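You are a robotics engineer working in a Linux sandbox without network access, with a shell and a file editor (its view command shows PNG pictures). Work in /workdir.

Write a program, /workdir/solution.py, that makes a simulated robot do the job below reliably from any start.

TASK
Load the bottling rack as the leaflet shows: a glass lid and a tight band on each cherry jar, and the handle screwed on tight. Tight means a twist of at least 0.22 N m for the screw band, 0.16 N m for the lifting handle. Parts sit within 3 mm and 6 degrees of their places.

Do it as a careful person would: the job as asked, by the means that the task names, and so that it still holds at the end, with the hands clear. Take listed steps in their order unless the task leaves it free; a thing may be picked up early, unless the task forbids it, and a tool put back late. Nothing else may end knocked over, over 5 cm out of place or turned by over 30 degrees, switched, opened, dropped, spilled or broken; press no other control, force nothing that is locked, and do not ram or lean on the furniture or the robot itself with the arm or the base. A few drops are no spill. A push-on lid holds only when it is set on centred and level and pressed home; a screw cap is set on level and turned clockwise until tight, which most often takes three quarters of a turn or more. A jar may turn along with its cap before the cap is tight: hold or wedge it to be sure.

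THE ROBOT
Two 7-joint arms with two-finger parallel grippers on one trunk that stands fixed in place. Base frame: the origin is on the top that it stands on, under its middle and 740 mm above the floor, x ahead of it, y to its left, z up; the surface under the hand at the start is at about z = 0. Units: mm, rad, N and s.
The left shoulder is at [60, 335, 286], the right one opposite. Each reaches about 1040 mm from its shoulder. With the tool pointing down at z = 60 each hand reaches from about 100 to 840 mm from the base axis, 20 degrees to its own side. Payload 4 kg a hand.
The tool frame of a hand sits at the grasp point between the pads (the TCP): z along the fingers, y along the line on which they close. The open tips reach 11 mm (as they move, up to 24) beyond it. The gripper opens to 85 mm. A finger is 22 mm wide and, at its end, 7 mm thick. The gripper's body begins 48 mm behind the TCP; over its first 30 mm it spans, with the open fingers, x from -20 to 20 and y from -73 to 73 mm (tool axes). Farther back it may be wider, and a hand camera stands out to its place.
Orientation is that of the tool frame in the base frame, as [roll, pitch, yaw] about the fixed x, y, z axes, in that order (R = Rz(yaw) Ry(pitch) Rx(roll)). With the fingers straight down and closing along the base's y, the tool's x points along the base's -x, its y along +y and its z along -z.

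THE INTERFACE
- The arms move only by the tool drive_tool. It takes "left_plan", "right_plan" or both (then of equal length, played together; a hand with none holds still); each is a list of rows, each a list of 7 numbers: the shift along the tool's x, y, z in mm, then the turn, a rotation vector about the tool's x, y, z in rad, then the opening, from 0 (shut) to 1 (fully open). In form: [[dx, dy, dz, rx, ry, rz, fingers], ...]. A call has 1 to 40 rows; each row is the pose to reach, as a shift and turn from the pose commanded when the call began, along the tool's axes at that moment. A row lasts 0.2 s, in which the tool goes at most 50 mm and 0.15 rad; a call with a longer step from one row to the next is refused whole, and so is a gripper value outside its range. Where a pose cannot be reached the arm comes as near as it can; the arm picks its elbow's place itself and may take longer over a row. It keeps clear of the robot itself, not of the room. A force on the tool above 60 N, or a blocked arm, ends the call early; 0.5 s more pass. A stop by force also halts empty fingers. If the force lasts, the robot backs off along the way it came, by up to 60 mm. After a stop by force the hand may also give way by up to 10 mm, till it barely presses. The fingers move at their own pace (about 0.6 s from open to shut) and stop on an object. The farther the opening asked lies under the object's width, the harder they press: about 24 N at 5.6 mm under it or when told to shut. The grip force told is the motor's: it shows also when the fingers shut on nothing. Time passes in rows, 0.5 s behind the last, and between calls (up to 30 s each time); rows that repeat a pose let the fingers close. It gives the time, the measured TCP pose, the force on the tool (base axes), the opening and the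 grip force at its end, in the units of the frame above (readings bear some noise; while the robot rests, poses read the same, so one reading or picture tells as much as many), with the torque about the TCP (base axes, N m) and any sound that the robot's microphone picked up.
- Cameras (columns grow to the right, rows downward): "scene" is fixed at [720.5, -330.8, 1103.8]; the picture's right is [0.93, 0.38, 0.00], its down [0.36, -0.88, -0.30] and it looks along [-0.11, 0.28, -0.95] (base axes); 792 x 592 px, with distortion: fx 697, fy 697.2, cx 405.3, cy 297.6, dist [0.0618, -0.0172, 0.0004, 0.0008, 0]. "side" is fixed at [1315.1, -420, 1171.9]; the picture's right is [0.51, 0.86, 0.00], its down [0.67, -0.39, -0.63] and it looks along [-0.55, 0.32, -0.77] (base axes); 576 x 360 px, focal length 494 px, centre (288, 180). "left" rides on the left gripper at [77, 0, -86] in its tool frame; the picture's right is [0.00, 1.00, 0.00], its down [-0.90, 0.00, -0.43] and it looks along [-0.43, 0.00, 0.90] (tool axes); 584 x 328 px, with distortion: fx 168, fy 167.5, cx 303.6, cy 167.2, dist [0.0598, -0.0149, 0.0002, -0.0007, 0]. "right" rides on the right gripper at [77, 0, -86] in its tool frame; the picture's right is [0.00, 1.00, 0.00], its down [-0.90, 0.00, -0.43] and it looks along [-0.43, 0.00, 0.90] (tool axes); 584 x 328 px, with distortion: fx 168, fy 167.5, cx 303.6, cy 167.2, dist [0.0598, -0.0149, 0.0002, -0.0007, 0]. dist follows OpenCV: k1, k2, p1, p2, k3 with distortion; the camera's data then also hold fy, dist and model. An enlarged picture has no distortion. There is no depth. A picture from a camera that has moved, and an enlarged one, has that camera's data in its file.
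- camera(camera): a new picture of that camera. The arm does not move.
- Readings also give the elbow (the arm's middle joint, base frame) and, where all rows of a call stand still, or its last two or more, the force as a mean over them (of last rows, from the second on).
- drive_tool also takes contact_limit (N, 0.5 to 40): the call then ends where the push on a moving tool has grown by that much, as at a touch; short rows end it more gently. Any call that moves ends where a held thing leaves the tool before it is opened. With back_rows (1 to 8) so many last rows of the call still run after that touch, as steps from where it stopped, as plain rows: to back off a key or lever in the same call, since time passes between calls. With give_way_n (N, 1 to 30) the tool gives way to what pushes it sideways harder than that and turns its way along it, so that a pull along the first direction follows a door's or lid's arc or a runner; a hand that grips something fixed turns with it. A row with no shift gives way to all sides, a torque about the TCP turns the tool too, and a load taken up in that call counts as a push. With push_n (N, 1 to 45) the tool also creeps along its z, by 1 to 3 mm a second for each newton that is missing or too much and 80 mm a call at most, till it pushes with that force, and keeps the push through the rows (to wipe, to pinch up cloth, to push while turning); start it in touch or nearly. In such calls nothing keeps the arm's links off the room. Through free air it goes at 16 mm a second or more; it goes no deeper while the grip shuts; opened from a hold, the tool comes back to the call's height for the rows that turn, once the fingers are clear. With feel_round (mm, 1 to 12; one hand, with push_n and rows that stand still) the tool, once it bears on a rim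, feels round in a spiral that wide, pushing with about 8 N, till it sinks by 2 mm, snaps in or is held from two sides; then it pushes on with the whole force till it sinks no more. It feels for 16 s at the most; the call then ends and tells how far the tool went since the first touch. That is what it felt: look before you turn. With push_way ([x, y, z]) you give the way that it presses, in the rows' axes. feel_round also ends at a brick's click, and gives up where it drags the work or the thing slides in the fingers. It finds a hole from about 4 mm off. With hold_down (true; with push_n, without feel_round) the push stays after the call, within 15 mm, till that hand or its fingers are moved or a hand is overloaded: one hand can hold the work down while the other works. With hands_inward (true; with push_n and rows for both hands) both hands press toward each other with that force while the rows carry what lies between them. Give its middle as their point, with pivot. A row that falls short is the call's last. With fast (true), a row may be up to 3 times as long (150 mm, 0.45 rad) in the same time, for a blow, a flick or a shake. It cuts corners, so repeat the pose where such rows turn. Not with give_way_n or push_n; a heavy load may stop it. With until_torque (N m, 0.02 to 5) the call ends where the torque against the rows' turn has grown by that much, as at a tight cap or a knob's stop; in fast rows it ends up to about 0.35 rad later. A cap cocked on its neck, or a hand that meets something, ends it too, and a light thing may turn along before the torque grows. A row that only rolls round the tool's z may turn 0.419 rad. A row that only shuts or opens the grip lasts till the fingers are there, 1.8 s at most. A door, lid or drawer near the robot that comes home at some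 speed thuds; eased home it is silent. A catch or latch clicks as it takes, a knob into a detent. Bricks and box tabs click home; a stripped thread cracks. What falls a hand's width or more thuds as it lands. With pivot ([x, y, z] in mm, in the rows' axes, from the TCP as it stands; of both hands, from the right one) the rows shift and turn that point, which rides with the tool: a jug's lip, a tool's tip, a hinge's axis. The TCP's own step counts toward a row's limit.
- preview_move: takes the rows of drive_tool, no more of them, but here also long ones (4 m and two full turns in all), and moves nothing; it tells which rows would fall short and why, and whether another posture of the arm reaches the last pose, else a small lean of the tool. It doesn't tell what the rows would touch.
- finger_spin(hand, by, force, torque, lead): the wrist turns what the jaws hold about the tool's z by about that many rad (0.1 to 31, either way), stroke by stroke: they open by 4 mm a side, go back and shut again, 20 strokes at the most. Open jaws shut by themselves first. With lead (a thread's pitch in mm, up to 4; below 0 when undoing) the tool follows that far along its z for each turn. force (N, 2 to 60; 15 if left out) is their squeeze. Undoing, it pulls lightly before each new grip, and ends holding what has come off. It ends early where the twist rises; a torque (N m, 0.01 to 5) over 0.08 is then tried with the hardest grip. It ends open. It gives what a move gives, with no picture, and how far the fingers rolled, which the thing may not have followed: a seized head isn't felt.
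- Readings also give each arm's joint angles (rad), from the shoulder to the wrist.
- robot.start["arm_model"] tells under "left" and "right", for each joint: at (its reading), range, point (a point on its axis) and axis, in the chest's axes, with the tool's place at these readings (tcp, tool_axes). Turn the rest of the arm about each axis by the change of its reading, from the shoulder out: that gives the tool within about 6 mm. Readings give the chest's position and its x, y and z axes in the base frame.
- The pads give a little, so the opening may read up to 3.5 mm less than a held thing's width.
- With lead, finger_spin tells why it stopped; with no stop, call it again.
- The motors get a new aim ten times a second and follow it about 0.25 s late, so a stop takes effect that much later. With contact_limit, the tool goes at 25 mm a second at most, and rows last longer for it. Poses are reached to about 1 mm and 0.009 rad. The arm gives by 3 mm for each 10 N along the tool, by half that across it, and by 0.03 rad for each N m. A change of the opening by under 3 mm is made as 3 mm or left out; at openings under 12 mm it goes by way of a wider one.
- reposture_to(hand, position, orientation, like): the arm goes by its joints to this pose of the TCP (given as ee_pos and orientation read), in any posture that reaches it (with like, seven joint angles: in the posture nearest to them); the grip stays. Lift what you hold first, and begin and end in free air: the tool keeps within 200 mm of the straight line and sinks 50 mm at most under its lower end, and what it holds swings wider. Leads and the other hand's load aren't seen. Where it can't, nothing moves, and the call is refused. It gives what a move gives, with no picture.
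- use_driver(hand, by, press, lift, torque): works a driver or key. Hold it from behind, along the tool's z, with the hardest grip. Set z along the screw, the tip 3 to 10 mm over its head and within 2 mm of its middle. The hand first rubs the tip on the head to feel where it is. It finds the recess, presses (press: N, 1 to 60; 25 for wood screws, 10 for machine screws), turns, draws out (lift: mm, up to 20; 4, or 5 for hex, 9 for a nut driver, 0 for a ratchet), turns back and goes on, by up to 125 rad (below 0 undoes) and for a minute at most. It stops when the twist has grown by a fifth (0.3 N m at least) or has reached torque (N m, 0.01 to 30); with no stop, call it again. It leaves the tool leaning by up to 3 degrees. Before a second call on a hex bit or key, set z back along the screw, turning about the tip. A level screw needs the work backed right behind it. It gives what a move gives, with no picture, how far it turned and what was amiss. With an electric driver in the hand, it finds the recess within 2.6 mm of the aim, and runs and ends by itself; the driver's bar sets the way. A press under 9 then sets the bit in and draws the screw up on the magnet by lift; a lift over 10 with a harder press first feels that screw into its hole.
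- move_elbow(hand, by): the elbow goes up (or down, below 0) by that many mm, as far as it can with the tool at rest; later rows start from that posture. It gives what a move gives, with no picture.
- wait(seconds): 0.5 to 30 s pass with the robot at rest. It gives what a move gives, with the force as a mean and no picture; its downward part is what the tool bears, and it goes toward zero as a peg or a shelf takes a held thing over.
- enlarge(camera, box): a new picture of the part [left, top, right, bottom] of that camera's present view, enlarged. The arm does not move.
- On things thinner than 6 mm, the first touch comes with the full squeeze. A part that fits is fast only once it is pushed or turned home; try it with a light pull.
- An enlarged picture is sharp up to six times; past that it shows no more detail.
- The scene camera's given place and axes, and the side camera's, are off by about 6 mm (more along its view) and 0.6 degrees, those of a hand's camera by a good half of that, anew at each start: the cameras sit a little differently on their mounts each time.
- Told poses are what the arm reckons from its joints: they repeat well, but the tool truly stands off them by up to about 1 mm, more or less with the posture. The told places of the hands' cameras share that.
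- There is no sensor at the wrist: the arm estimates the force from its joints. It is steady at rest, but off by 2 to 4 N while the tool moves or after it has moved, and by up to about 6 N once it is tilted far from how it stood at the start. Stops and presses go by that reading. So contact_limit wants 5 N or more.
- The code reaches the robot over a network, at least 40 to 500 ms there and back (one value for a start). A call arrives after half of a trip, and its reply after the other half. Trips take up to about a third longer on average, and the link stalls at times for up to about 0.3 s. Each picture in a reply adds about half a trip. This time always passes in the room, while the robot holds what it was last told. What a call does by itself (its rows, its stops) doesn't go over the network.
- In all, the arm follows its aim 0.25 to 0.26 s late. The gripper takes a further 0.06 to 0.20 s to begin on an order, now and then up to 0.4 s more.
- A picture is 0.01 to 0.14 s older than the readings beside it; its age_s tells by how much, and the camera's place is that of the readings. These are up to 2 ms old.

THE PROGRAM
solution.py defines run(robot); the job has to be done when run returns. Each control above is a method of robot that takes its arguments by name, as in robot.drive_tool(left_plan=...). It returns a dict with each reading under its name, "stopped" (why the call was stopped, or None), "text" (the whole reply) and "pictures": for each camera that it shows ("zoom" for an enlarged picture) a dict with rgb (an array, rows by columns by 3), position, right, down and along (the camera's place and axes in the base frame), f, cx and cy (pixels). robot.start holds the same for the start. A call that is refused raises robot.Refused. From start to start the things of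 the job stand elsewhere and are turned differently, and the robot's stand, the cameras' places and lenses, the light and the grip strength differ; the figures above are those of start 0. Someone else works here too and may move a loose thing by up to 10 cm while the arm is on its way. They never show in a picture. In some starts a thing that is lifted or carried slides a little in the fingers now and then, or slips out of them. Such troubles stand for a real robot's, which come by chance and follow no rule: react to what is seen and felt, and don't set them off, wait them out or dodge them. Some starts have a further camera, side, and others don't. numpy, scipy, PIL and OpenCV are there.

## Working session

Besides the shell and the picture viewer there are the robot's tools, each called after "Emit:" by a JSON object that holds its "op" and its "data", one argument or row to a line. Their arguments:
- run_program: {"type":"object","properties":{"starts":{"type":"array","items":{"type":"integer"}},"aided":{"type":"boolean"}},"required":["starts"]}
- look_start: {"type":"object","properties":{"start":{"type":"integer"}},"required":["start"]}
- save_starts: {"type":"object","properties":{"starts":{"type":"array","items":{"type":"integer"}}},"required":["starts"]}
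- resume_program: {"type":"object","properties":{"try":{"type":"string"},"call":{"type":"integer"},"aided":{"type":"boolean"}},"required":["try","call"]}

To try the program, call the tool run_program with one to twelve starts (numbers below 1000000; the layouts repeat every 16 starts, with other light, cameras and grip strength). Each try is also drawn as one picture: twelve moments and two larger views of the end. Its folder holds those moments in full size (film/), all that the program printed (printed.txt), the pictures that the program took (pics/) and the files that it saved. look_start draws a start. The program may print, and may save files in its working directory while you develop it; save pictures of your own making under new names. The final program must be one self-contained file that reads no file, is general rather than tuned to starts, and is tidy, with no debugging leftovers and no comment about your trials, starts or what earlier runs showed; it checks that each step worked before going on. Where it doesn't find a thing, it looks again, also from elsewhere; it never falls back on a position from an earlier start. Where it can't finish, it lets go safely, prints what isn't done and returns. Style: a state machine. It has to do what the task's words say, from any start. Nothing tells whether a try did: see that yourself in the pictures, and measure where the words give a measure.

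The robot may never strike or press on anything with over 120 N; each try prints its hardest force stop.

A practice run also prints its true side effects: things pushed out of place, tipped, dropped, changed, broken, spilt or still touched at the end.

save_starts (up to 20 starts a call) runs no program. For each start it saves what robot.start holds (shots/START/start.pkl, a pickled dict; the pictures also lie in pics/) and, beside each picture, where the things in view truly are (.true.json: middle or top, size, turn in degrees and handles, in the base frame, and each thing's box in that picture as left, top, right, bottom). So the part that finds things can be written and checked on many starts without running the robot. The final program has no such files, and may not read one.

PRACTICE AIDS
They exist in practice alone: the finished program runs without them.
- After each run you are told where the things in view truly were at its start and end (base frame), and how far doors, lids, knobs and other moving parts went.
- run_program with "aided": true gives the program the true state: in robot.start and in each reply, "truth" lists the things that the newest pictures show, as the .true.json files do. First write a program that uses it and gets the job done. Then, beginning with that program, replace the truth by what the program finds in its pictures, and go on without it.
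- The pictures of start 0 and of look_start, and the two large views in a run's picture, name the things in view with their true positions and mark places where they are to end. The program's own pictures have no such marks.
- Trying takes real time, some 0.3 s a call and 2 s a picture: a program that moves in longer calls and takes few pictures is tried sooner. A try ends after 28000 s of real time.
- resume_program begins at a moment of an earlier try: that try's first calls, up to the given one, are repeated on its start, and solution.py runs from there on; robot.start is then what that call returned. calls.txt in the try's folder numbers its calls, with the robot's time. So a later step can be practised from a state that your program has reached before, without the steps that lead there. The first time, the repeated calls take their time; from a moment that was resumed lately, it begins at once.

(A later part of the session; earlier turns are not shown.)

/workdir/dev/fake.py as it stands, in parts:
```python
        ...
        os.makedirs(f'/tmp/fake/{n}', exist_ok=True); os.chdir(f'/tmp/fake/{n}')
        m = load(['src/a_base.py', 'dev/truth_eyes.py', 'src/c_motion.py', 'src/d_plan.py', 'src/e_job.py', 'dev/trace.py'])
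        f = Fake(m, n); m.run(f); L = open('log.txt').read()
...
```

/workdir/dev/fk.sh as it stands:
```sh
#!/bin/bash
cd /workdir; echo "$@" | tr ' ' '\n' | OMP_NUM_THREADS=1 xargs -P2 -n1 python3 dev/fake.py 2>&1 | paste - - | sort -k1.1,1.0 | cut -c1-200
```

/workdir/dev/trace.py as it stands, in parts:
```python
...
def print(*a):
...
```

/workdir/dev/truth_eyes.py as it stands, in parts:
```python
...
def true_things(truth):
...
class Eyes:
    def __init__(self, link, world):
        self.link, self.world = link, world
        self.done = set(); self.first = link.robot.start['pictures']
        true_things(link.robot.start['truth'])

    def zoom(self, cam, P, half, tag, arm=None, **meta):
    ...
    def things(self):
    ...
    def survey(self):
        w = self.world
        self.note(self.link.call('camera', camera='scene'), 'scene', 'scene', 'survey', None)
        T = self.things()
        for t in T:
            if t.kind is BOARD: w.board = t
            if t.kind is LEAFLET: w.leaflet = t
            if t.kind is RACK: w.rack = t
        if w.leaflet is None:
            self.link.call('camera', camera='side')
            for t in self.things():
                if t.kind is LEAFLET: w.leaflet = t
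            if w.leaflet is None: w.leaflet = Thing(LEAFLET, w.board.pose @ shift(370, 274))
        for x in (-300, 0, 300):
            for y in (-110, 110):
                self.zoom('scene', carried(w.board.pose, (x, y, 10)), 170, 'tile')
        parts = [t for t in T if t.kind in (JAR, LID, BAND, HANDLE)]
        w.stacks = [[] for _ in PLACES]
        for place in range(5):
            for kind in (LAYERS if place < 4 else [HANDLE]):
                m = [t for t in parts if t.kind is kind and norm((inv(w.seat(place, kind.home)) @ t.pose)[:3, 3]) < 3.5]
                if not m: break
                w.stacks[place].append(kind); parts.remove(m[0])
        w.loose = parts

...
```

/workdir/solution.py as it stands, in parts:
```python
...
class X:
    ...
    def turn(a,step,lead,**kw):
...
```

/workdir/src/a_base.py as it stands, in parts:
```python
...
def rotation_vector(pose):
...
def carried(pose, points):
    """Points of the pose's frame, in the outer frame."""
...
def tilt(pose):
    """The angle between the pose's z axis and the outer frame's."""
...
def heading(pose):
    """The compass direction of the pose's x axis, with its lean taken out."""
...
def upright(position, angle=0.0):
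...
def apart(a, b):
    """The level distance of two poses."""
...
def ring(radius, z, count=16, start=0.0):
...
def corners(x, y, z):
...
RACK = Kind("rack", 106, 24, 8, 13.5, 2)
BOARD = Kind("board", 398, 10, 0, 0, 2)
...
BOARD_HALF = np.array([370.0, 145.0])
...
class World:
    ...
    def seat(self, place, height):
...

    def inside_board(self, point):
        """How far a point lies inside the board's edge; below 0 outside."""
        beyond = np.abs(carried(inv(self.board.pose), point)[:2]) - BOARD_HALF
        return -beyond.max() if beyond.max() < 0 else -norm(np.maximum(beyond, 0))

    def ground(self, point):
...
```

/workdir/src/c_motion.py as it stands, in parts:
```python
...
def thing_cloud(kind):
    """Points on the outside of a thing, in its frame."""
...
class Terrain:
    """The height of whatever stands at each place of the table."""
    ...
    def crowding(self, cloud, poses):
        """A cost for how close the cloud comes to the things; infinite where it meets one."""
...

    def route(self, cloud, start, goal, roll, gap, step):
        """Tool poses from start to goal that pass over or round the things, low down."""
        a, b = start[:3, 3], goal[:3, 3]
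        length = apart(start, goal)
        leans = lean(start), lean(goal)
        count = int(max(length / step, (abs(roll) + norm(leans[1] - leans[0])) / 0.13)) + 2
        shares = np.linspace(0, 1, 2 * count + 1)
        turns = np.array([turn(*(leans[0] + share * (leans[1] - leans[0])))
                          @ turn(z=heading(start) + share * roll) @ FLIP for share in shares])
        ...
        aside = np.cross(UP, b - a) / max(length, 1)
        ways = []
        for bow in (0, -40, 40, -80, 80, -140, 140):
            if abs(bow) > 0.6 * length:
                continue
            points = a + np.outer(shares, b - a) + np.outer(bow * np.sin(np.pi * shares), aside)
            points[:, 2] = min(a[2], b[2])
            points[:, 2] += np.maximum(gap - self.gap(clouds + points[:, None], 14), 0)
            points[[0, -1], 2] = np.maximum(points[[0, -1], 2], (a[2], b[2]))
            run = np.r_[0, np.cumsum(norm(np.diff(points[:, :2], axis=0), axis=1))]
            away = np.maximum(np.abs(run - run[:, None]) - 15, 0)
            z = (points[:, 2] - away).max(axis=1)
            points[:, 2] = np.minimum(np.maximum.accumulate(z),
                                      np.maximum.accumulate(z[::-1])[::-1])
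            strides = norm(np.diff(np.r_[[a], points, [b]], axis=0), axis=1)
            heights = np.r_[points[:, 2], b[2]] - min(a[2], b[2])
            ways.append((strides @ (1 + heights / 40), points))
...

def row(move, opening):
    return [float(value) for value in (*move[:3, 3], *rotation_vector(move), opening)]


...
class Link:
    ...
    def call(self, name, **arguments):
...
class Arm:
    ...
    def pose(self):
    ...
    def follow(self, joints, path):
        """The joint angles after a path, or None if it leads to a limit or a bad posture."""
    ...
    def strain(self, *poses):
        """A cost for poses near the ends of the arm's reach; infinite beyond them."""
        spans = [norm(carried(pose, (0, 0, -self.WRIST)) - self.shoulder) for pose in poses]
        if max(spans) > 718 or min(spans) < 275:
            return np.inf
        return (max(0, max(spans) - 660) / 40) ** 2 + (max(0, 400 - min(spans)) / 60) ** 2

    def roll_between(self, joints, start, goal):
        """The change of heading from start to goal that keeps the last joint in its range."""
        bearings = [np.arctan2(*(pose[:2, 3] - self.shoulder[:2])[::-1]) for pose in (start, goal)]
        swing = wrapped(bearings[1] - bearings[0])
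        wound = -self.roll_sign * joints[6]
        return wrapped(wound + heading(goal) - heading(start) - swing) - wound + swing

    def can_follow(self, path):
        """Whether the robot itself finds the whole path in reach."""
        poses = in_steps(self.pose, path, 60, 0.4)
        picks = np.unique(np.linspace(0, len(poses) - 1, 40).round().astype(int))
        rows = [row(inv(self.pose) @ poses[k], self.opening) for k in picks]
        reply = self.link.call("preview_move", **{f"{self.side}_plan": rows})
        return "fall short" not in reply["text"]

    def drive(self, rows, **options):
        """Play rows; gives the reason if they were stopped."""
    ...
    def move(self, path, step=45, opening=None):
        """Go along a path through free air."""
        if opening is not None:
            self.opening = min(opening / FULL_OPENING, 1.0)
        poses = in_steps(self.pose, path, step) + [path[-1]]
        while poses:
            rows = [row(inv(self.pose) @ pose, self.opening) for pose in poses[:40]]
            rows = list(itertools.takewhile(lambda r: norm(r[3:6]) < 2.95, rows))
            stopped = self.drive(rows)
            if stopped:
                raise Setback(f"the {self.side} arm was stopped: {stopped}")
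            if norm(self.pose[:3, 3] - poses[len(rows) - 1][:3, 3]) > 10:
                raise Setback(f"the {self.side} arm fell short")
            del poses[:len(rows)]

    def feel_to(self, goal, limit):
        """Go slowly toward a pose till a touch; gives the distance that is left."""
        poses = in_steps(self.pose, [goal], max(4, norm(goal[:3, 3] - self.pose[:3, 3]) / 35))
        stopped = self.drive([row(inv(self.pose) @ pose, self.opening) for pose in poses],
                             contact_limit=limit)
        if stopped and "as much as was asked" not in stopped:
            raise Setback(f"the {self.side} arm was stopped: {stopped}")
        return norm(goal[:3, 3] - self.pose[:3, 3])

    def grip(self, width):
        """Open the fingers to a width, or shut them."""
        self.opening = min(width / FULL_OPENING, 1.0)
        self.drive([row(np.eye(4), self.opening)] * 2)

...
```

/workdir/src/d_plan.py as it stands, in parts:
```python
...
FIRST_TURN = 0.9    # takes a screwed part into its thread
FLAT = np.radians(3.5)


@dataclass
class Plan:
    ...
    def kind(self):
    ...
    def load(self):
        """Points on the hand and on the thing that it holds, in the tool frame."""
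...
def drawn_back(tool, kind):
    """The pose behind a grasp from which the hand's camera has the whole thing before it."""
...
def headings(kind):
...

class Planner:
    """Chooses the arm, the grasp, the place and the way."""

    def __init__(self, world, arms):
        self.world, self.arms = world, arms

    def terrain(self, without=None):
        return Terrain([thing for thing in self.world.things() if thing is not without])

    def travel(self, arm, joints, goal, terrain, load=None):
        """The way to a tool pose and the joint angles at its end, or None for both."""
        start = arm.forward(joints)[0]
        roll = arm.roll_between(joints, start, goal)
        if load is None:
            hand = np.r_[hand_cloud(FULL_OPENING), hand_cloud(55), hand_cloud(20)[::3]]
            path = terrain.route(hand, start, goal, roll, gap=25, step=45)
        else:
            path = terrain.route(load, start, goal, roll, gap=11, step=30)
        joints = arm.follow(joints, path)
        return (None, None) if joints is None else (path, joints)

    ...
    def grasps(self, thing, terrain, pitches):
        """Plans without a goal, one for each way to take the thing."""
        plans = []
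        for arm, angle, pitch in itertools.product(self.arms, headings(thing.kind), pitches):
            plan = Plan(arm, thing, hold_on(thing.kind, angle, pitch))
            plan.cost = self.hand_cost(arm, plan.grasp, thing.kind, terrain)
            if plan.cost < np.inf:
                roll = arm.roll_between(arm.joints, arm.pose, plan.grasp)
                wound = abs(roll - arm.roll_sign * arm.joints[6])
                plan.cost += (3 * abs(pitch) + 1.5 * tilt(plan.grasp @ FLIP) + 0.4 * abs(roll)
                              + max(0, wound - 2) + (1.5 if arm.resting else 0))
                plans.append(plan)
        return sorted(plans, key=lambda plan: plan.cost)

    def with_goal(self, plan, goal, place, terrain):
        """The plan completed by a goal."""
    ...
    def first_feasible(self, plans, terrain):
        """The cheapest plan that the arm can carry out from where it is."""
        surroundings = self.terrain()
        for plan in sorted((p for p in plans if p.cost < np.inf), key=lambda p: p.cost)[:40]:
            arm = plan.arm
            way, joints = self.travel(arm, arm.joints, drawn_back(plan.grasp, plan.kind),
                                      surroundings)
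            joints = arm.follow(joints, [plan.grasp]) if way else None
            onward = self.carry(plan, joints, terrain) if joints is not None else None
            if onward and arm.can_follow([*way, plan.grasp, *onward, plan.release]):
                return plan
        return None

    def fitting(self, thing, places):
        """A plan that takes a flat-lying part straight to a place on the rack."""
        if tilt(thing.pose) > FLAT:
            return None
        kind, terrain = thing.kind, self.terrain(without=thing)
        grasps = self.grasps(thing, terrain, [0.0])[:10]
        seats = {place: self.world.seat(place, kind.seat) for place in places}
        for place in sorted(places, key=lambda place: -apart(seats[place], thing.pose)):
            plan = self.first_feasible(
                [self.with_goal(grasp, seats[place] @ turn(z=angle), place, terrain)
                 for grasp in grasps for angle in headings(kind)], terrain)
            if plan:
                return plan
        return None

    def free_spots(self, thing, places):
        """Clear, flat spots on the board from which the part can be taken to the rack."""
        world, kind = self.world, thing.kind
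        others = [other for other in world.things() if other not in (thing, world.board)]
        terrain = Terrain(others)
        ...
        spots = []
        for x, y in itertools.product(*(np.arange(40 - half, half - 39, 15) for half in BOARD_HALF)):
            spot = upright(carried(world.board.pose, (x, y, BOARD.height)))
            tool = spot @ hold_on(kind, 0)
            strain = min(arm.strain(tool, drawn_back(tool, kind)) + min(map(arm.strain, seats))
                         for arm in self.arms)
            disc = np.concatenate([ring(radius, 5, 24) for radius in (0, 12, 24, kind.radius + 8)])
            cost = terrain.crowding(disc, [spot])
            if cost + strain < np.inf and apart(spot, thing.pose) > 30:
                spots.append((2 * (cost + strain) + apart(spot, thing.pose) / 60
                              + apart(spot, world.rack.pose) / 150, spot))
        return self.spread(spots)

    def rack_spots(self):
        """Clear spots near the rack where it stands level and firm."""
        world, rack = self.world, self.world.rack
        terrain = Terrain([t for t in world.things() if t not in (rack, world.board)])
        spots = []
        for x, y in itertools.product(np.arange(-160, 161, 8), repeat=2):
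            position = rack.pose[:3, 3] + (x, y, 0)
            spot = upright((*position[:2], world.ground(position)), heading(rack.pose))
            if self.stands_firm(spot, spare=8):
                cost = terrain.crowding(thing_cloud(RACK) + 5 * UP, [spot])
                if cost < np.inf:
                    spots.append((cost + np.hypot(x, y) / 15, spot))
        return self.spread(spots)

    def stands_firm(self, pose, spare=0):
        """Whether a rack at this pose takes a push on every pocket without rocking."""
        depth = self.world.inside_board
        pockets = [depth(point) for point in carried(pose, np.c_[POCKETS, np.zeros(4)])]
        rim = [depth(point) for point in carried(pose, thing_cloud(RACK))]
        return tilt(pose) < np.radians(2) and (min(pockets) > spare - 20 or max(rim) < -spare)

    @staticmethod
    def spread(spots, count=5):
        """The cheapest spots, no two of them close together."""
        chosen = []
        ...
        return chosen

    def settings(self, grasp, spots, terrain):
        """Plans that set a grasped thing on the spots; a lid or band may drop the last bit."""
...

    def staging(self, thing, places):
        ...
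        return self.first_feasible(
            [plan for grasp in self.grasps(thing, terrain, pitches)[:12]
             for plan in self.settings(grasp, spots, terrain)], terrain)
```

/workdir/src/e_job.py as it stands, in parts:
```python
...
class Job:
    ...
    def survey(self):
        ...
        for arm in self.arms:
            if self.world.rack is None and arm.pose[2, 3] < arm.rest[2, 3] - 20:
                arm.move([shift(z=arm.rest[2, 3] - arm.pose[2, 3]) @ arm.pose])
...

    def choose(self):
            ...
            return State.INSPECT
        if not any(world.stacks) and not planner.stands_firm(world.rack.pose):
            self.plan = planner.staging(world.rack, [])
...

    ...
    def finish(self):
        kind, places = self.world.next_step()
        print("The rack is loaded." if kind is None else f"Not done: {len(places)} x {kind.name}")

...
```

```bash
cd /workdir && python3 - <<'E'
p='src/c_motion.py'; s=open(p).read()
s=s.replace("def route(self, cloud, start, goal, roll, gap, step):","def route(self, arm, cloud, start, goal, roll, gap, step):")
s=s.replace("""            points[[0, -1], 2] = np.maximum(""","""            points[:, 2] = np.maximum(points[:, 2], arm.lowest(points, turns[:, :3, 2]))
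            points[[0, -1], 2] = np.maximum(""")
s=s.replace("""    def roll_between(self""","""    def lowest(self, points, axes):
        \"\"\"The least heights of the TCP over points at which the wrist clears the shoulder.\"\"\"
        level = norm((points - self.WRIST * axes - self.shoulder)[:, :2], axis=1)
        rise = np.sqrt(np.maximum(295 ** 2 - level ** 2, 0))
        return np.where(rise > 0, self.shoulder[2] + rise + self.WRIST * axes[:, 2], 0)

    def roll_between(self""")
s=s.replace("min(spans) < 275","min(spans) < 282")
open(p,'w').write(s)
p='src/d_plan.py'; s=open(p).read()
s=s.replace("terrain.route(hand,","terrain.route(arm, hand,").replace("terrain.route(load,","terrain.route(arm, load,")
s=s.replace('''        return sorted(plans, key=lambda plan: plan.cost)

    def with_goal''','''        return spread(plans, lambda plan: plan.cost, 16, lambda a, b: a.arm is b.arm and norm(
            rotation_vector(inv(a.hold) @ b.hold)) < 0.33)

    def with_goal''')
s=s.replace('''class Planner:''','''def spread(items, cost, count, alike):
    """The cheapest items, no two of them alike."""
    chosen = []
    for item in sorted(items, key=cost):
        if len(chosen) < count and not any(alike(item, other) for other in chosen):
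            chosen.append(item)
    return chosen


def best_spots(spots):
    return spread(spots, lambda spot: spot[0], 5, lambda a, b: apart(a[1], b[1]) < 40)


class Planner:''')
i=s.index("    @staticmethod\n    def spread"); j=s.index("    def settings")
s=s[:i]+s[j:]
s=s.replace("self.spread(spots)","best_spots(spots)")
s=s.replace("self.grasps(thing, terrain, [0.0])[:10]","self.grasps(thing, terrain, [0.0])").replace("self.grasps(thing, terrain, pitches)[:12]","self.grasps(thing, terrain, pitches)")
s=s.replace("for grasp in grasps for angle in headings(kind)], terrain)","for grasp in grasps for angle in angles], terrain)")
s=s.replace("        seats = {place: self.world.seat(place, kind.seat) for place in places}\n","        seats = {place: self.world.seat(place, kind.seat) for place in places}\n        angles = headings(kind)[::max(1, kind.sides // 8)]\n")
s=s.replace('''        for plan in sorted((p for p in plans if p.cost < np.inf), key=lambda p: p.cost)[:40]:
            arm = plan.arm
            way, joints = self.travel(arm, arm.joints, drawn_back(plan.grasp, plan.kind),
                                      surroundings)
            joints = arm.follow(joints, [plan.grasp]) if way else None
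            onward''','''        arrivals = {}
        for plan in sorted((p for p in plans if p.cost < np.inf), key=lambda p: p.cost)[:120]:
            arm, key = plan.arm, id(plan.hold)
            if key not in arrivals:
                way, joints = self.travel(arm, arm.joints, drawn_back(plan.grasp, plan.kind),
                                          surroundings)
                arrivals[key] = way, arm.follow(joints, [plan.grasp]) if way else None
            way, joints = arrivals[key]
            onward''')
open(p,'w').write(s)
E
time dev/fk.sh $(seq 0 15) | sed 's/The rack is loaded./ok/'; cat /tmp/fake/*/log.txt | grep -o 'cpu [0-9.]*' | sort -k2 -n | tail -2
```

```text
ok	layout 0 t 673 moves 19 recover 0 collisions 0 staged 4
ok	layout 1 t 653 moves 18 recover 0 collisions 0 staged 3
ok	layout 10 t 630 moves 18 recover 0 collisions 0 staged 3
ok	layout 11 t 658 moves 20 recover 0 collisions 0 staged 6
ok	layout 12 t 641 moves 18 recover 0 collisions 0 staged 3
ok	layout 13 t 672 moves 20 recover 0 collisions 0 staged 5
ok	layout 14 t 641 moves 18 recover 0 collisions 0 staged 3
ok	layout 15 t 683 moves 19 recover 0 collisions 0 staged 5
ok	layout 2 t 630 moves 19 recover 0 collisions 0 staged 4
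ok	layout 3 t 638 moves 19 recover 0 collisions 0 staged 4
ok	layout 4 t 661 moves 20 recover 0 collisions 0 staged 5
ok	layout 5 t 619 moves 18 recover 0 collisions 0 staged 3
ok	layout 6 t 625 moves 18 recover 0 collisions 0 staged 3
ok	layout 7 t 674 moves 20 recover 0 collisions 0 staged 5
ok	layout 8 t 646 moves 17 recover 0 collisions 0 staged 2
ok	layout 9 t 647 moves 19 recover 0 collisions 0 staged 5
cpu 1.8
cpu 1.8
real	1m15.977s
user	2m19.714s
sys	0m2.275s
```

```bash
cd /workdir && cat > dev/build.sh <<'E'
#!/bin/bash
cd /workdir
case $1 in
 truth) cat src/a_base.py dev/truth_eyes.py src/c_motion.py src/d_plan.py src/e_job.py dev/trace.py > solution.py;;
 dev) cat src/a_base.py src/b_vision.py src/b_eyes.py src/c_motion.py src/d_plan.py src/e_job.py dev/trace.py dev/record.py > solution.py;;
 final) cat src/a_base.py src/b_vision.py src/b_eyes.py src/c_motion.py src/d_plan.py src/e_job.py > solution.py;;
esac
python3 -m py_compile solution.py && wc -l solution.py
E
chmod +x dev/build.sh; dev/build.sh truth
```

```text
1242 solution.py
```

Emit:
{"op": "run_program", "data": {
  "starts": [0,3,8,15,11,9],
  "aided": true
}}

```text
start 0: the program ran to its end; ended at 24 s after 12 calls; force stops 0; side effects: none; picture: runs/010_start0/film.png
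truly, at the start (base frame, mm): bottling rack middle [430.0, -44.0, 22.0], turned 0.0 degrees; cherry jar middle [107.0, 71.0, 46.0], turned 56.0 degrees; glass seal lid middle [509.0, 102.0, 17.0], turned 84.0 degrees; cherry jar middle [399.0, 88.0, 46.0], turned 8.0 degrees; glass seal lid middle [476.0, -176.0, 14.0], turned 173.0 degrees; cherry jar middle [130.0, -84.0, 46.0], turned 0.0 degrees; glass seal lid middle [691.0, 86.0, 17.0], turned 85.0 degrees; cherry jar middle [240.0, -84.0, 46.0], turned 0.0 degrees; glass seal lid middle [670.0, 10.0, 17.0], turned 4.0 degrees; screw band middle [668.0, -119.0, 21.0], turned 0.0 degrees; screw band middle [799.0, 99.0, 20.0], turned 155.0 degrees; screw band middle [806.0, -9.0, 19.0], turned 99.0 degrees; screw band middle [756.0, -119.0, 21.0], turned 0.0 degrees; lifting handle middle [580.0, 71.0, 70.0], turned 0.0 degrees; bottling board middle [430.0, -24.0, 11.0], turned 0.0 degrees; bottling rack leaflet middle [773.0, 260.0, 133.0], turned 0.0 degrees
truly, at the end (base frame, mm): bottling rack middle [430.0, -44.0, 22.0], turned 0.0 degrees; cherry jar middle [107.0, 71.0, 46.0], turned 56.0 degrees; glass seal lid middle [509.0, 102.0, 17.0], turned 84.0 degrees; cherry jar middle [399.0, 88.0, 46.0], turned 8.0 degrees; glass seal lid middle [476.0, -176.0, 14.0], turned 173.0 degrees; cherry jar middle [130.0, -84.0, 46.0], turned 0.0 degrees; glass seal lid middle [691.0, 86.0, 17.0], turned 85.0 degrees; cherry jar middle [240.0, -84.0, 46.0], turned 0.0 degrees; glass seal lid middle [670.0, 10.0, 17.0], turned 4.0 degrees; screw band middle [668.0, -119.0, 21.0], turned 0.0 degrees; screw band middle [799.0, 99.0, 20.0], turned 155.0 degrees; screw band middle [806.0, -9.0, 19.0], turned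 99.0 degrees; screw band middle [756.0, -119.0, 21.0], turned 0.0 degrees; lifting handle middle [580.0, 71.0, 70.0], turned 0.0 degrees
CRASH
                                                     ^^^^^^^^^^^^

start 3: the program ran to its end; ended at 26 s after 12 calls; force stops 0; side effects: none; picture: runs/010_start3/film.png
truly, at the start (base frame, mm): bottling rack middle [401.0, -10.0, 22.0], turned -123.0 degrees; cherry jar middle [189.0, 118.0, 46.0], turned 70.0 degrees; glass seal lid middle [563.0, 127.0, 15.0], turned -173.0 degrees; cherry jar middle [240.0, 36.0, 46.0], turned 0.0 degrees; glass seal lid middle [571.0, -68.0, 17.0], turned 171.0 degrees; cherry jar middle [130.0, -84.0, 46.0], turned 0.0 degrees; glass seal lid middle [668.0, 71.0, 17.0], turned 0.0 degrees; cherry jar middle [240.0, -84.0, 46.0], turned 0.0 degrees; glass seal lid middle [668.0, -24.0, 17.0], turned 0.0 degrees; screw band middle [668.0, -119.0, 21.0], turned 0.0 degrees; screw band middle [737.0, 94.0, 21.0], turned 155.0 degrees; screw band middle [777.0, -1.0, 21.0], turned 71.0 degrees; screw band middle [826.0, -148.0, 15.0], turned 119.0 degrees; lifting handle middle [580.0, 71.0, 70.0], turned 0.0 degrees; bottling board middle [430.0, -24.0, 11.0], turned 0.0 degrees
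truly, at the end (base frame, mm): bottling rack middle [401.0, -10.0, 22.0], turned -123.0 degrees; cherry jar middle [189.0, 118.0, 46.0], turned 70.0 degrees; glass seal lid middle [563.0, 127.0, 15.0], turned -173.0 degrees; cherry jar middle [240.0, 36.0, 46.0], turned 0.0 degrees; glass seal lid middle [571.0, -68.0, 17.0], turned 171.0 degrees; cherry jar middle [130.0, -84.0, 46.0], turned 0.0 degrees; glass seal lid middle [668.0, 71.0, 17.0], turned 0.0 degrees; cherry jar middle [240.0, -84.0, 46.0], turned 0.0 degrees; glass seal lid middle [668.0, -24.0, 17.0], turned 0.0 degrees; screw band middle [668.0, -119.0, 21.0], turned 0.0 degrees; screw band middle [737.0, 94.0, 21.0], turned 155.0 degrees; screw band middle [777.0, -1.0, 21.0], turned 71.0 degrees; screw band middle [826.0, -148.0, 15.0], turned 119.0 degrees; lifting handle middle [580.0, 71.0, 70.0], turned 0.0 degrees
CRASH
                                                     ^^^^^^^^^^^^

start 8: the program ran to its end; ended at 25 s after 12 calls; force stops 0; side effects: none; picture: runs/010_start8/film.png
truly, at the start (base frame, mm): bottling rack middle [306.0, 220.0, 22.0], turned -90.0 degrees; cherry jar middle [425.0, 502.0, 46.0], turned 39.0 degrees; glass seal lid middle [494.0, 280.0, 7.0], turned 160.0 degrees; cherry jar middle [446.0, 189.0, 46.0], turned -166.0 degrees; glass seal lid middle [184.0, 146.0, 17.0], turned 28.0 degrees; cherry jar middle [266.0, 520.0, 46.0], turned -90.0 degrees; glass seal lid middle [421.0, -18.0, 17.0], turned -90.0 degrees; cherry jar middle [266.0, 410.0, 46.0], turned -90.0 degrees; glass seal lid middle [317.0, -51.0, 17.0], turned 100.0 degrees; screw band middle [231.0, -18.0, 21.0], turned -90.0 degrees; screw band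 middle [440.0, -106.0, 21.0], turned 127.0 degrees; screw band middle [320.0, -165.0, 17.0], turned -122.0 degrees; screw band middle [211.0, -181.0, 11.0], turned 122.0 degrees; lifting handle middle [421.0, 70.0, 70.0], turned -90.0 degrees; bottling rack leaflet middle [610.0, -155.0, 133.0], turned -88.0 degrees; bottling board middle [326.0, 220.0, 11.0], turned -90.0 degrees
truly, at the end (base frame, mm): bottling rack middle [306.0, 220.0, 22.0], turned -90.0 degrees; cherry jar middle [425.0, 502.0, 46.0], turned 39.0 degrees; glass seal lid middle [494.0, 280.0, 7.0], turned 160.0 degrees; cherry jar middle [446.0, 189.0, 46.0], turned -166.0 degrees; glass seal lid middle [184.0, 146.0, 17.0], turned 28.0 degrees; cherry jar middle [266.0, 520.0, 46.0], turned -90.0 degrees; glass seal lid middle [421.0, -18.0, 17.0], turned -90.0 degrees; cherry jar middle [266.0, 410.0, 46.0], turned -90.0 degrees; glass seal lid middle [317.0, -51.0, 17.0], turned 100.0 degrees; screw band middle [231.0, -18.0, 21.0], turned -90.0 degrees; screw band middle [440.0, -106.0, 21.0], turned 127.0 degrees; screw band middle [320.0, -165.0, 17.0], turned -122.0 degrees; screw band middle [211.0, -181.0, 11.0], turned 122.0 degrees; lifting handle middle [421.0, 70.0, 70.0], turned -90.0 degrees
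CRASH
                                                     ^^^^^^^^^^^^

start 15: the program ran to its end; ended at 23 s after 12 calls; force stops 0; side effects: none; picture: runs/010_start15/film.png
truly, at the start (base frame, mm): bottling rack middle [419.0, 138.0, 18.0], turned 10.0 degrees; cherry jar middle [111.0, 119.0, 46.0], turned 127.0 degrees; glass seal lid middle [562.0, -6.0, 17.0], turned -133.0 degrees; cherry jar middle [455.0, -33.0, 46.0], turned 108.0 degrees; glass seal lid middle [471.0, -148.0, 17.0], turned 138.0 degrees; cherry jar middle [130.0, -84.0, 46.0], turned 0.0 degrees; glass seal lid middle [668.0, 71.0, 17.0], turned 0.0 degrees; cherry jar middle [240.0, -84.0, 46.0], turned 0.0 degrees; glass seal lid middle [668.0, -24.0, 17.0], turned 0.0 degrees; screw band middle [668.0, -119.0, 21.0], turned 0.0 degrees; screw band middle [788.0, 111.0, 18.0], turned 79.0 degrees; screw band middle [810.0, 1.0, 18.0], turned -61.0 degrees; screw band middle [824.0, -114.0, 16.0], turned -146.0 degrees; lifting handle middle [580.0, 71.0, 70.0], turned 0.0 degrees; bottling board middle [430.0, -24.0, 11.0], turned 0.0 degrees; bottling rack leaflet middle [830.0, 261.0, 133.0], turned 0.0 degrees
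truly, at the end (base frame, mm): bottling rack middle [419.0, 138.0, 18.0], turned 10.0 degrees; cherry jar middle [111.0, 119.0, 46.0], turned 127.0 degrees; glass seal lid middle [562.0, -6.0, 17.0], turned -133.0 degrees; cherry jar middle [455.0, -33.0, 46.0], turned 108.0 degrees; glass seal lid middle [471.0, -148.0, 17.0], turned 138.0 degrees; cherry jar middle [130.0, -84.0, 46.0], turned 0.0 degrees; glass seal lid middle [668.0, 71.0, 17.0], turned 0.0 degrees; cherry jar middle [240.0, -84.0, 46.0], turned 0.0 degrees; glass seal lid middle [668.0, -24.0, 17.0], turned 0.0 degrees; screw band middle [668.0, -119.0, 21.0], turned 0.0 degrees; screw band middle [788.0, 111.0, 18.0], turned 79.0 degrees; screw band middle [810.0, 1.0, 18.0], turned -61.0 degrees; screw band middle [824.0, -114.0, 16.0], turned -146.0 degrees; lifting handle middle [580.0, 71.0, 70.0], turned 0.0 degrees
CRASH
                                                     ^^^^^^^^^^^^

start 11: the program ran to its end; ended at 22 s after 11 calls; force stops 0; side effects: none; picture: runs/010_start11/film.png
truly, at the start (base frame, mm): bottling rack middle [421.0, -29.0, 22.0], turned -110.0 degrees; cherry jar middle [183.0, 68.0, 46.0], turned -5.0 degrees; glass seal lid middle [604.0, -26.0, 17.0], turned -104.0 degrees; cherry jar middle [499.0, 140.0, 42.0], turned -94.0 degrees; glass seal lid middle [480.0, -196.0, 7.0], turned -154.0 degrees; cherry jar middle [130.0, -84.0, 46.0], turned 0.0 degrees; glass seal lid middle [668.0, 71.0, 17.0], turned 0.0 degrees; cherry jar middle [240.0, -84.0, 46.0], turned 0.0 degrees; glass seal lid middle [701.0, -33.0, 17.0], turned -1.0 degrees; screw band middle [668.0, -119.0, 21.0], turned 0.0 degrees; screw band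 middle [743.0, 92.0, 21.0], turned -53.0 degrees; screw band middle [810.0, -17.0, 18.0], turned -26.0 degrees; screw band middle [815.0, -141.0, 17.0], turned 172.0 degrees; lifting handle middle [580.0, 71.0, 70.0], turned 0.0 degrees; bottling board middle [430.0, -24.0, 11.0], turned 0.0 degrees
truly, at the end (base frame, mm): bottling rack middle [421.0, -29.0, 22.0], turned -110.0 degrees; cherry jar middle [183.0, 68.0, 46.0], turned -5.0 degrees; glass seal lid middle [604.0, -26.0, 17.0], turned -104.0 degrees; cherry jar middle [499.0, 140.0, 42.0], turned -94.0 degrees; glass seal lid middle [480.0, -196.0, 7.0], turned -154.0 degrees; cherry jar middle [130.0, -84.0, 46.0], turned 0.0 degrees; glass seal lid middle [668.0, 71.0, 17.0], turned 0.0 degrees; cherry jar middle [240.0, -84.0, 46.0], turned 0.0 degrees; glass seal lid middle [701.0, -33.0, 17.0], turned -1.0 degrees; screw band middle [668.0, -119.0, 21.0], turned 0.0 degrees; screw band middle [743.0, 92.0, 21.0], turned -53.0 degrees; screw band middle [810.0, -17.0, 18.0], turned -26.0 degrees; screw band middle [815.0, -141.0, 17.0], turned 172.0 degrees; lifting handle middle [580.0, 71.0, 70.0], turned 0.0 degrees
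CRASH
                                                     ^^^^^^^^^^^^

start 9: the program ran to its end; ended at 26 s after 12 calls; force stops 0; side effects: none; picture: runs/010_start9/film.png
truly, at the start (base frame, mm): bottling rack middle [430.0, -44.0, 22.0], turned 0.0 degrees; cherry jar middle [130.0, 36.0, 46.0], turned 0.0 degrees; glass seal lid middle [458.0, 89.0, 17.0], turned -154.0 degrees; cherry jar middle [210.0, 135.0, 43.0], turned -148.0 degrees; glass seal lid middle [580.0, -119.0, 17.0], turned 0.0 degrees; cherry jar middle [130.0, -84.0, 46.0], turned 0.0 degrees; glass seal lid middle [684.0, 113.0, 17.0], turned -20.0 degrees; cherry jar middle [240.0, -84.0, 46.0], turned 0.0 degrees; glass seal lid middle [677.0, -35.0, 17.0], turned 160.0 degrees; screw band middle [668.0, -119.0, 21.0], turned 0.0 degrees; screw band middle [756.0, 71.0, 21.0], turned 0.0 degrees; screw band middle [772.0, -25.0, 21.0], turned -103.0 degrees; screw band middle [829.0, -117.0, 11.0], turned 0.0 degrees; lifting handle middle [580.0, 71.0, 70.0], turned 0.0 degrees; bottling board middle [430.0, -24.0, 11.0], turned 0.0 degrees
truly, at the end (base frame, mm): bottling rack middle [430.0, -44.0, 22.0], turned 0.0 degrees; cherry jar middle [130.0, 36.0, 46.0], turned 0.0 degrees; glass seal lid middle [458.0, 89.0, 17.0], turned -154.0 degrees; cherry jar middle [210.0, 135.0, 43.0], turned -148.0 degrees; glass seal lid middle [580.0, -119.0, 17.0], turned 0.0 degrees; cherry jar middle [130.0, -84.0, 46.0], turned 0.0 degrees; glass seal lid middle [684.0, 113.0, 17.0], turned -20.0 degrees; cherry jar middle [240.0, -84.0, 46.0], turned 0.0 degrees; glass seal lid middle [677.0, -35.0, 17.0], turned 160.0 degrees; screw band middle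 [668.0, -119.0, 21.0], turned 0.0 degrees; screw band middle [756.0, 71.0, 21.0], turned 0.0 degrees; screw band middle [772.0, -25.0, 21.0], turned -103.0 degrees; screw band middle [829.0, -117.0, 11.0], turned 0.0 degrees; lifting handle middle [580.0, 71.0, 70.0], turned 0.0 degrees
CRASH
                                                     ^^^^^^^^^^^^
```

```bash
cd /workdir && tail -8 runs/010_start0/log.txt | cut -c1-200; cat runs/010_start0/calls.txt | cut -c1-150
```

```text
  File "solution.py", line 978, in survey
    self.eyes.survey()
    ~~~~~~~~~~~~~~~~^^
  File "solution.py", line 266, in survey
    if w.leaflet is None: w.leaflet = Thing(LEAFLET, w.board.pose @ shift(370, 274))
                                                     ^^^^^^^^^^^^
AttributeError: 'NoneType' object has no attribute 'pose'

1 1.2 s drive_tool
2 1.5 s preview_move
3 1.6 s preview_move
4 3.5 s drive_tool
5 11.5 s reposture_to
6 12.8 s drive_tool
7 13.0 s preview_move
8 13.2 s preview_move
9 15.0 s drive_tool
10 23.0 s reposture_to
11 23.2 s camera
12 23.4 s camera
```

```bash
cd /workdir && for n in 0 8 11; do grep '|' runs/010_start$n/log.txt | cut -c1-250; done; python3 - <<'E'
import pickle
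R=pickle.load(open('runs/010_start0/record.pkl','rb'))
for r in R: print([t['name'] for t in r['truth']][-3:])
E
```

```text
    | preview_move right hand would fall short: row 28, 29, 30, 31, 32, 33 (row 28: joint 6, 7 at its end (1 is at the shoulder); short by 5.0 mm and 2.356 rad; another posture of the arm reaches the last pose)
    | preview_move left hand would fall short: row 28, 29, 30, 31, 32, 33 (row 28: joint 6, 7 at its end (1 is at the shoulder); short by 5.0 mm and 2.286 rad; another posture of the arm reaches the last pose)
    | preview_move right hand would fall short: row 28, 29, 30, 31, 32, 33 (row 28: joint 6, 7 at its end (1 is at the shoulder); short by 6.0 mm and 2.286 rad; another posture of the arm reaches the last pose)
    | preview_move left hand would fall short: row 28, 29, 30, 31, 32, 33 (row 28: joint 6, 7 at its end (1 is at the shoulder); short by 4.0 mm and 2.339 rad; another posture of the arm reaches the last pose)
    | preview_move right hand would fall short: row 28, 29, 30, 31, 32, 33 (row 28: joint 6, 7 at its end (1 is at the shoulder); short by 5.0 mm and 2.269 rad; another posture of the arm reaches the last pose)
    | preview_move left hand would fall short: row 28, 29, 30, 31, 32, 33 (row 28: joint 6, 7 at its end (1 is at the shoulder); short by 6.0 mm and 2.304 rad; another posture of the arm reaches the last pose)
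['screw band', 'screw band', 'lifting handle']
```

```bash
cd /workdir && python3 - <<'E'
p='src/c_motion.py'; s=open(p).read()
s=s.replace('''def row(move, opening):
    return [float(value) for value in (*move[:3, 3], *rotation_vector(move), opening)]
''','''def as_rows(start, poses, opening):
    """Rows for the tool drive; their rotation vectors run on smoothly past half a turn."""
    rows, last = [], np.zeros(3)
    for move in inv(start) @ np.array(poses):
        spin = rotation_vector(move)
        last = min(spin, spin * (1 - TAU / max(norm(spin), 1e-9)) if spin.any() else spin,
                   key=lambda option: norm(option - last))
        rows.append([float(value) for value in (*move[:3, 3], *last, opening)])
    return rows
''')
s=s.replace("rows = [row(inv(self.pose) @ poses[k], self.opening) for k in picks]","rows = as_rows(self.pose, [poses[k] for k in picks], self.opening)")
s=s.replace("rows = [row(inv(self.pose) @ pose, self.opening) for pose in poses[:40]]","rows = as_rows(self.pose, poses[:40], self.opening)")
s=s.replace("""self.drive([row(inv(self.pose) @ pose, self.opening) for pose in poses],
                             contact_limit=limit)""","self.drive(as_rows(self.pose, poses, self.opening), contact_limit=limit)")
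s=s.replace("self.drive([row(np.eye(4), self.opening)] * 2)","self.drive([[0.0] * 6 + [self.opening]] * 2)")
open(p,'w').write(s)
p='dev/truth_eyes.py'; s=open(p).read()
s=s.replace("        true_things(link.robot.start['truth'])\n","""        for t in true_things(link.robot.start['truth']):
            if t.kind is BOARD: world.board = t
            if t.kind is LEAFLET: world.leaflet = t
""")
s=s.replace("""            self.link.call('camera', camera='side')
            for t in self.things():
                if t.kind is LEAFLET: w.leaflet = t
            if w.leaflet is None: w.leaflet""","            w.leaflet")
open(p,'w').write(s)
p='src/e_job.py'; s=open(p).read()
s=s.replace("if self.world.rack is None and arm.pose[2, 3] < arm.rest[2, 3] - 20:","if self.world.rack is None and arm.pose[2, 3] < arm.rest[2, 3] - 40:")
open(p,'w').write(s)
E
dev/fk.sh 0; dev/build.sh truth; echo "Job.MOVES = 1" >> solution.py
```

```text
The rack is loaded.	layout 0 t 673 moves 19 recover 0 collisions 0 staged 4
1247 solution.py
```

Emit:
{"op": "run_program", "data": {
  "starts": [15],
  "aided": true
}}

```text
start 15: the program ran to its end; ended at 59 s after 41 calls; force stops 0; side effects: none; picture: runs/011_start15/film.png
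truly, at the start (base frame, mm): bottling rack middle [419.0, 138.0, 18.0], turned 10.0 degrees; cherry jar middle [111.0, 119.0, 46.0], turned 127.0 degrees; glass seal lid middle [562.0, -6.0, 17.0], turned -133.0 degrees; cherry jar middle [455.0, -33.0, 46.0], turned 108.0 degrees; glass seal lid middle [471.0, -148.0, 17.0], turned 138.0 degrees; cherry jar middle [130.0, -84.0, 46.0], turned 0.0 degrees; glass seal lid middle [668.0, 71.0, 17.0], turned 0.0 degrees; cherry jar middle [240.0, -84.0, 46.0], turned 0.0 degrees; glass seal lid middle [668.0, -24.0, 17.0], turned 0.0 degrees; screw band middle [668.0, -119.0, 21.0], turned 0.0 degrees; screw band middle [788.0, 111.0, 18.0], turned 79.0 degrees; screw band middle [810.0, 1.0, 18.0], turned -61.0 degrees; screw band middle [824.0, -114.0, 16.0], turned -146.0 degrees; lifting handle middle [580.0, 71.0, 70.0], turned 0.0 degrees; bottling board middle [430.0, -24.0, 11.0], turned 0.0 degrees; bottling rack leaflet middle [830.0, 261.0, 133.0], turned 0.0 degrees
truly, at the end (base frame, mm): bottling rack middle [395.0, 81.0, 20.0], turned 10.0 degrees; cherry jar middle [111.0, 119.0, 46.0], turned 127.0 degrees; glass seal lid middle [562.0, -6.0, 17.0], turned -133.0 degrees; cherry jar middle [455.0, -33.0, 46.0], turned 108.0 degrees; glass seal lid middle [471.0, -148.0, 17.0], turned 138.0 degrees; cherry jar middle [130.0, -84.0, 46.0], turned 0.0 degrees; glass seal lid middle [668.0, 71.0, 17.0], turned 0.0 degrees; cherry jar middle [240.0, -84.0, 46.0], turned 0.0 degrees; glass seal lid middle [668.0, -24.0, 17.0], turned 0.0 degrees; screw band middle [668.0, -119.0, 21.0], turned 0.0 degrees; screw band middle [788.0, 111.0, 18.0], turned 79.0 degrees; screw band middle [810.0,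 1.0, 18.0], turned -61.0 degrees; screw band middle [824.0, -114.0, 16.0], turned -146.0 degrees; lifting handle middle [580.0, 71.0, 70.0], turned 0.0 degrees; bottling board middle [430.0, -24.0, 11.0], turned 0.0 degrees
Not done: 4 x jar
```

```bash
cd /workdir && cut -c1-200 runs/011_start15/log.txt
```

```text
[0 +19 cpu 0.3] survey 
[19 +0 cpu 1.8] choose right rack at [419. 137.   6.] tilt 5 -> None [395.  81.  10.] pitch 0 cost 6.0
[19 +18 cpu 0.1] approach z 189.4 w 85.1 F [-2. -1. -1.] Tz -0.08 q [ 0.5  1.  -1.2  1.   0.9  1.5  1.4]
[37 +0 cpu 1.7] choose right rack at [419. 137.   6.] tilt 5 -> None [395.  81.  10.] pitch 0 cost 4.6
[37 +6 cpu 0.0] approach z 99.2 w 19.5 F [-1. -1. -2.] Tz -0.05 q [ 0.6  1.1 -0.9  1.1  0.8  1.4  0.3]
[43 +4 cpu 0.0] grasp z 43.6 w 7.7 F [-3.  0. -0.] Tz 0.01 q [ 0.6  1.2 -0.9  1.1  0.9  1.3  0.3]
[47 +2 cpu 0.0] carry z 57.1 w 7.7 F [ -1.   1. -10.] Tz 0.03 q [ 0.4  1.  -1.   1.5  0.9  1.1  0.2]
[50 +2 cpu 0.0] set_down z 46.1 w 7.7 F [-2.  0. -5.] Tz 0.09 q [ 0.4  1.  -0.9  1.5  0.9  1.1  0.2]
[52 +3 cpu 0.0] let_go z 100.5 w 20.0 F [-0. -2. -2.] Tz -0.12 q [ 0.4  1.  -1.   1.5  0.8  1.2  0.2]
[55 +0 cpu 1.7] choose right rack at [395.  80.   8.] tilt 3 -> None [395.  80.  10.] pitch 0 cost 0.6
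[55 +4 cpu 0.0] approach z 101.0 w 20.0 F [-1. -2. -1.] Tz -0.05 q [ 0.4  1.  -1.   1.4  0.8  1.2  0.2]
Not done: 4 x jar
[59 +0 cpu 0.0] finish z 101.0 w 20.0 F [-1. -2. -1.] Tz -0.05 q [ 0.4  1.  -1.   1.4  0.8  1.2  0.2]
```

```bash
cd /workdir && python3 - <<'E'
p='src/a_base.py'; s=open(p).read()
s=s.replace('''    def inside_board(self, point):
        """How far a point lies inside the board's edge; below 0 outside."""
        beyond = np.abs(carried(inv(self.board.pose), point)[:2]) - BOARD_HALF
        return -beyond.max() if beyond.max() < 0 else -norm(np.maximum(beyond, 0))
''','''    def inside_board(self, points):
        """How far points lie inside the board's edge; below 0 outside."""
        return (BOARD_HALF - np.abs(carried(inv(self.board.pose), points)[..., :2])).min(axis=-1)
''')
open(p,'w').write(s)
p='src/d_plan.py'; s=open(p).read()
i=s.index("    def rack_spots"); j=s.index("    def settings")
s=s[:i]+'''    def rack_spots(self):
        """Clear spots on the board where the rack stands on all its feet."""
        world, rack = self.world, self.world.rack
        terrain = Terrain([thing for thing in world.things() if thing not in (rack, world.board)])
        plate = corners(*[np.linspace(-84, 84, 15)] * 2, (5,))
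        spots = []
        for spot in self.board_spots(88, 10):
            spot = spot @ turn(z=heading(rack.pose))
            cost = terrain.crowding(plate, [spot])
            if cost < np.inf and world.inside_board(carried(spot, RACK_FEET)).min() > 8:
                spots.append((cost + apart(spot, rack.pose) / 30, spot))
        return best_spots(spots)

    def rack_is_firm(self):
        """Whether the rack has all its feet on the board, or lies wholly beside it."""
        world, pose = self.world, self.world.rack.pose
        return tilt(pose) < np.radians(2) and (
            world.inside_board(carried(pose, RACK_FEET)).min() > 0
            or world.inside_board(carried(pose, thing_cloud(RACK))).max() < 0)

'''+s[j:]
s=s.replace('''    def free_spots(self''','''    def board_spots(self, border, spacing):
        grid = corners(*(np.arange(border - half, half - border + 1, spacing)
                         for half in BOARD_HALF), (BOARD.height,))
        return [upright(point) for point in carried(self.world.board.pose, grid)]

    def free_spots(self''')
s=s.replace('''        for x, y in itertools.product(*(np.arange(40 - half, half - 39, 15) for half in BOARD_HALF)):
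            spot = upright(carried(world.board.pose, (x, y, BOARD.height)))
''','''        disc = np.concatenate([ring(radius, 5, 24) for radius in (0, 12, 24, kind.radius + 8)])
        for spot in self.board_spots(40, 15):
''')
s=s.replace('''            disc = np.concatenate([ring(radius, 5, 24) for radius in (0, 12, 24, kind.radius + 8)])
            cost = terrain''','''            cost = terrain''')
s=s.replace("FLAT = np.radians(3.5)\n","FLAT = np.radians(3.5)\nRACK_FEET = corners((-70, 70), (-70, 70), (0,))\n")
open(p,'w').write(s)
p='src/e_job.py'; s=open(p).read()
s=s.replace("not planner.stands_firm(world.rack.pose)","not planner.rack_is_firm()")
open(p,'w').write(s)
E
dev/fk.sh 15; grep choose /tmp/fake/15/log.txt | head -3; dev/build.sh truth
```

```text
The rack is loaded.	layout 15 t 704 moves 19 recover 0 collisions 0 staged 5
[23 +0 cpu 0.1] choose right rack at [419. 137.   6.] tilt 5 -> None [228.  29.  10.] pitch 0 cost 14.3
[41 +0 cpu 0.1] choose right rack at [419. 137.   6.] tilt 5 -> None [228.  29.  10.] pitch 0 cost 12.9
[61 +0 cpu 0.1] choose right jar at [111. 119.  10.] tilt 0 -> 3 [279.  -7.  17.] pitch 0 cost 0.2
1250 solution.py
```

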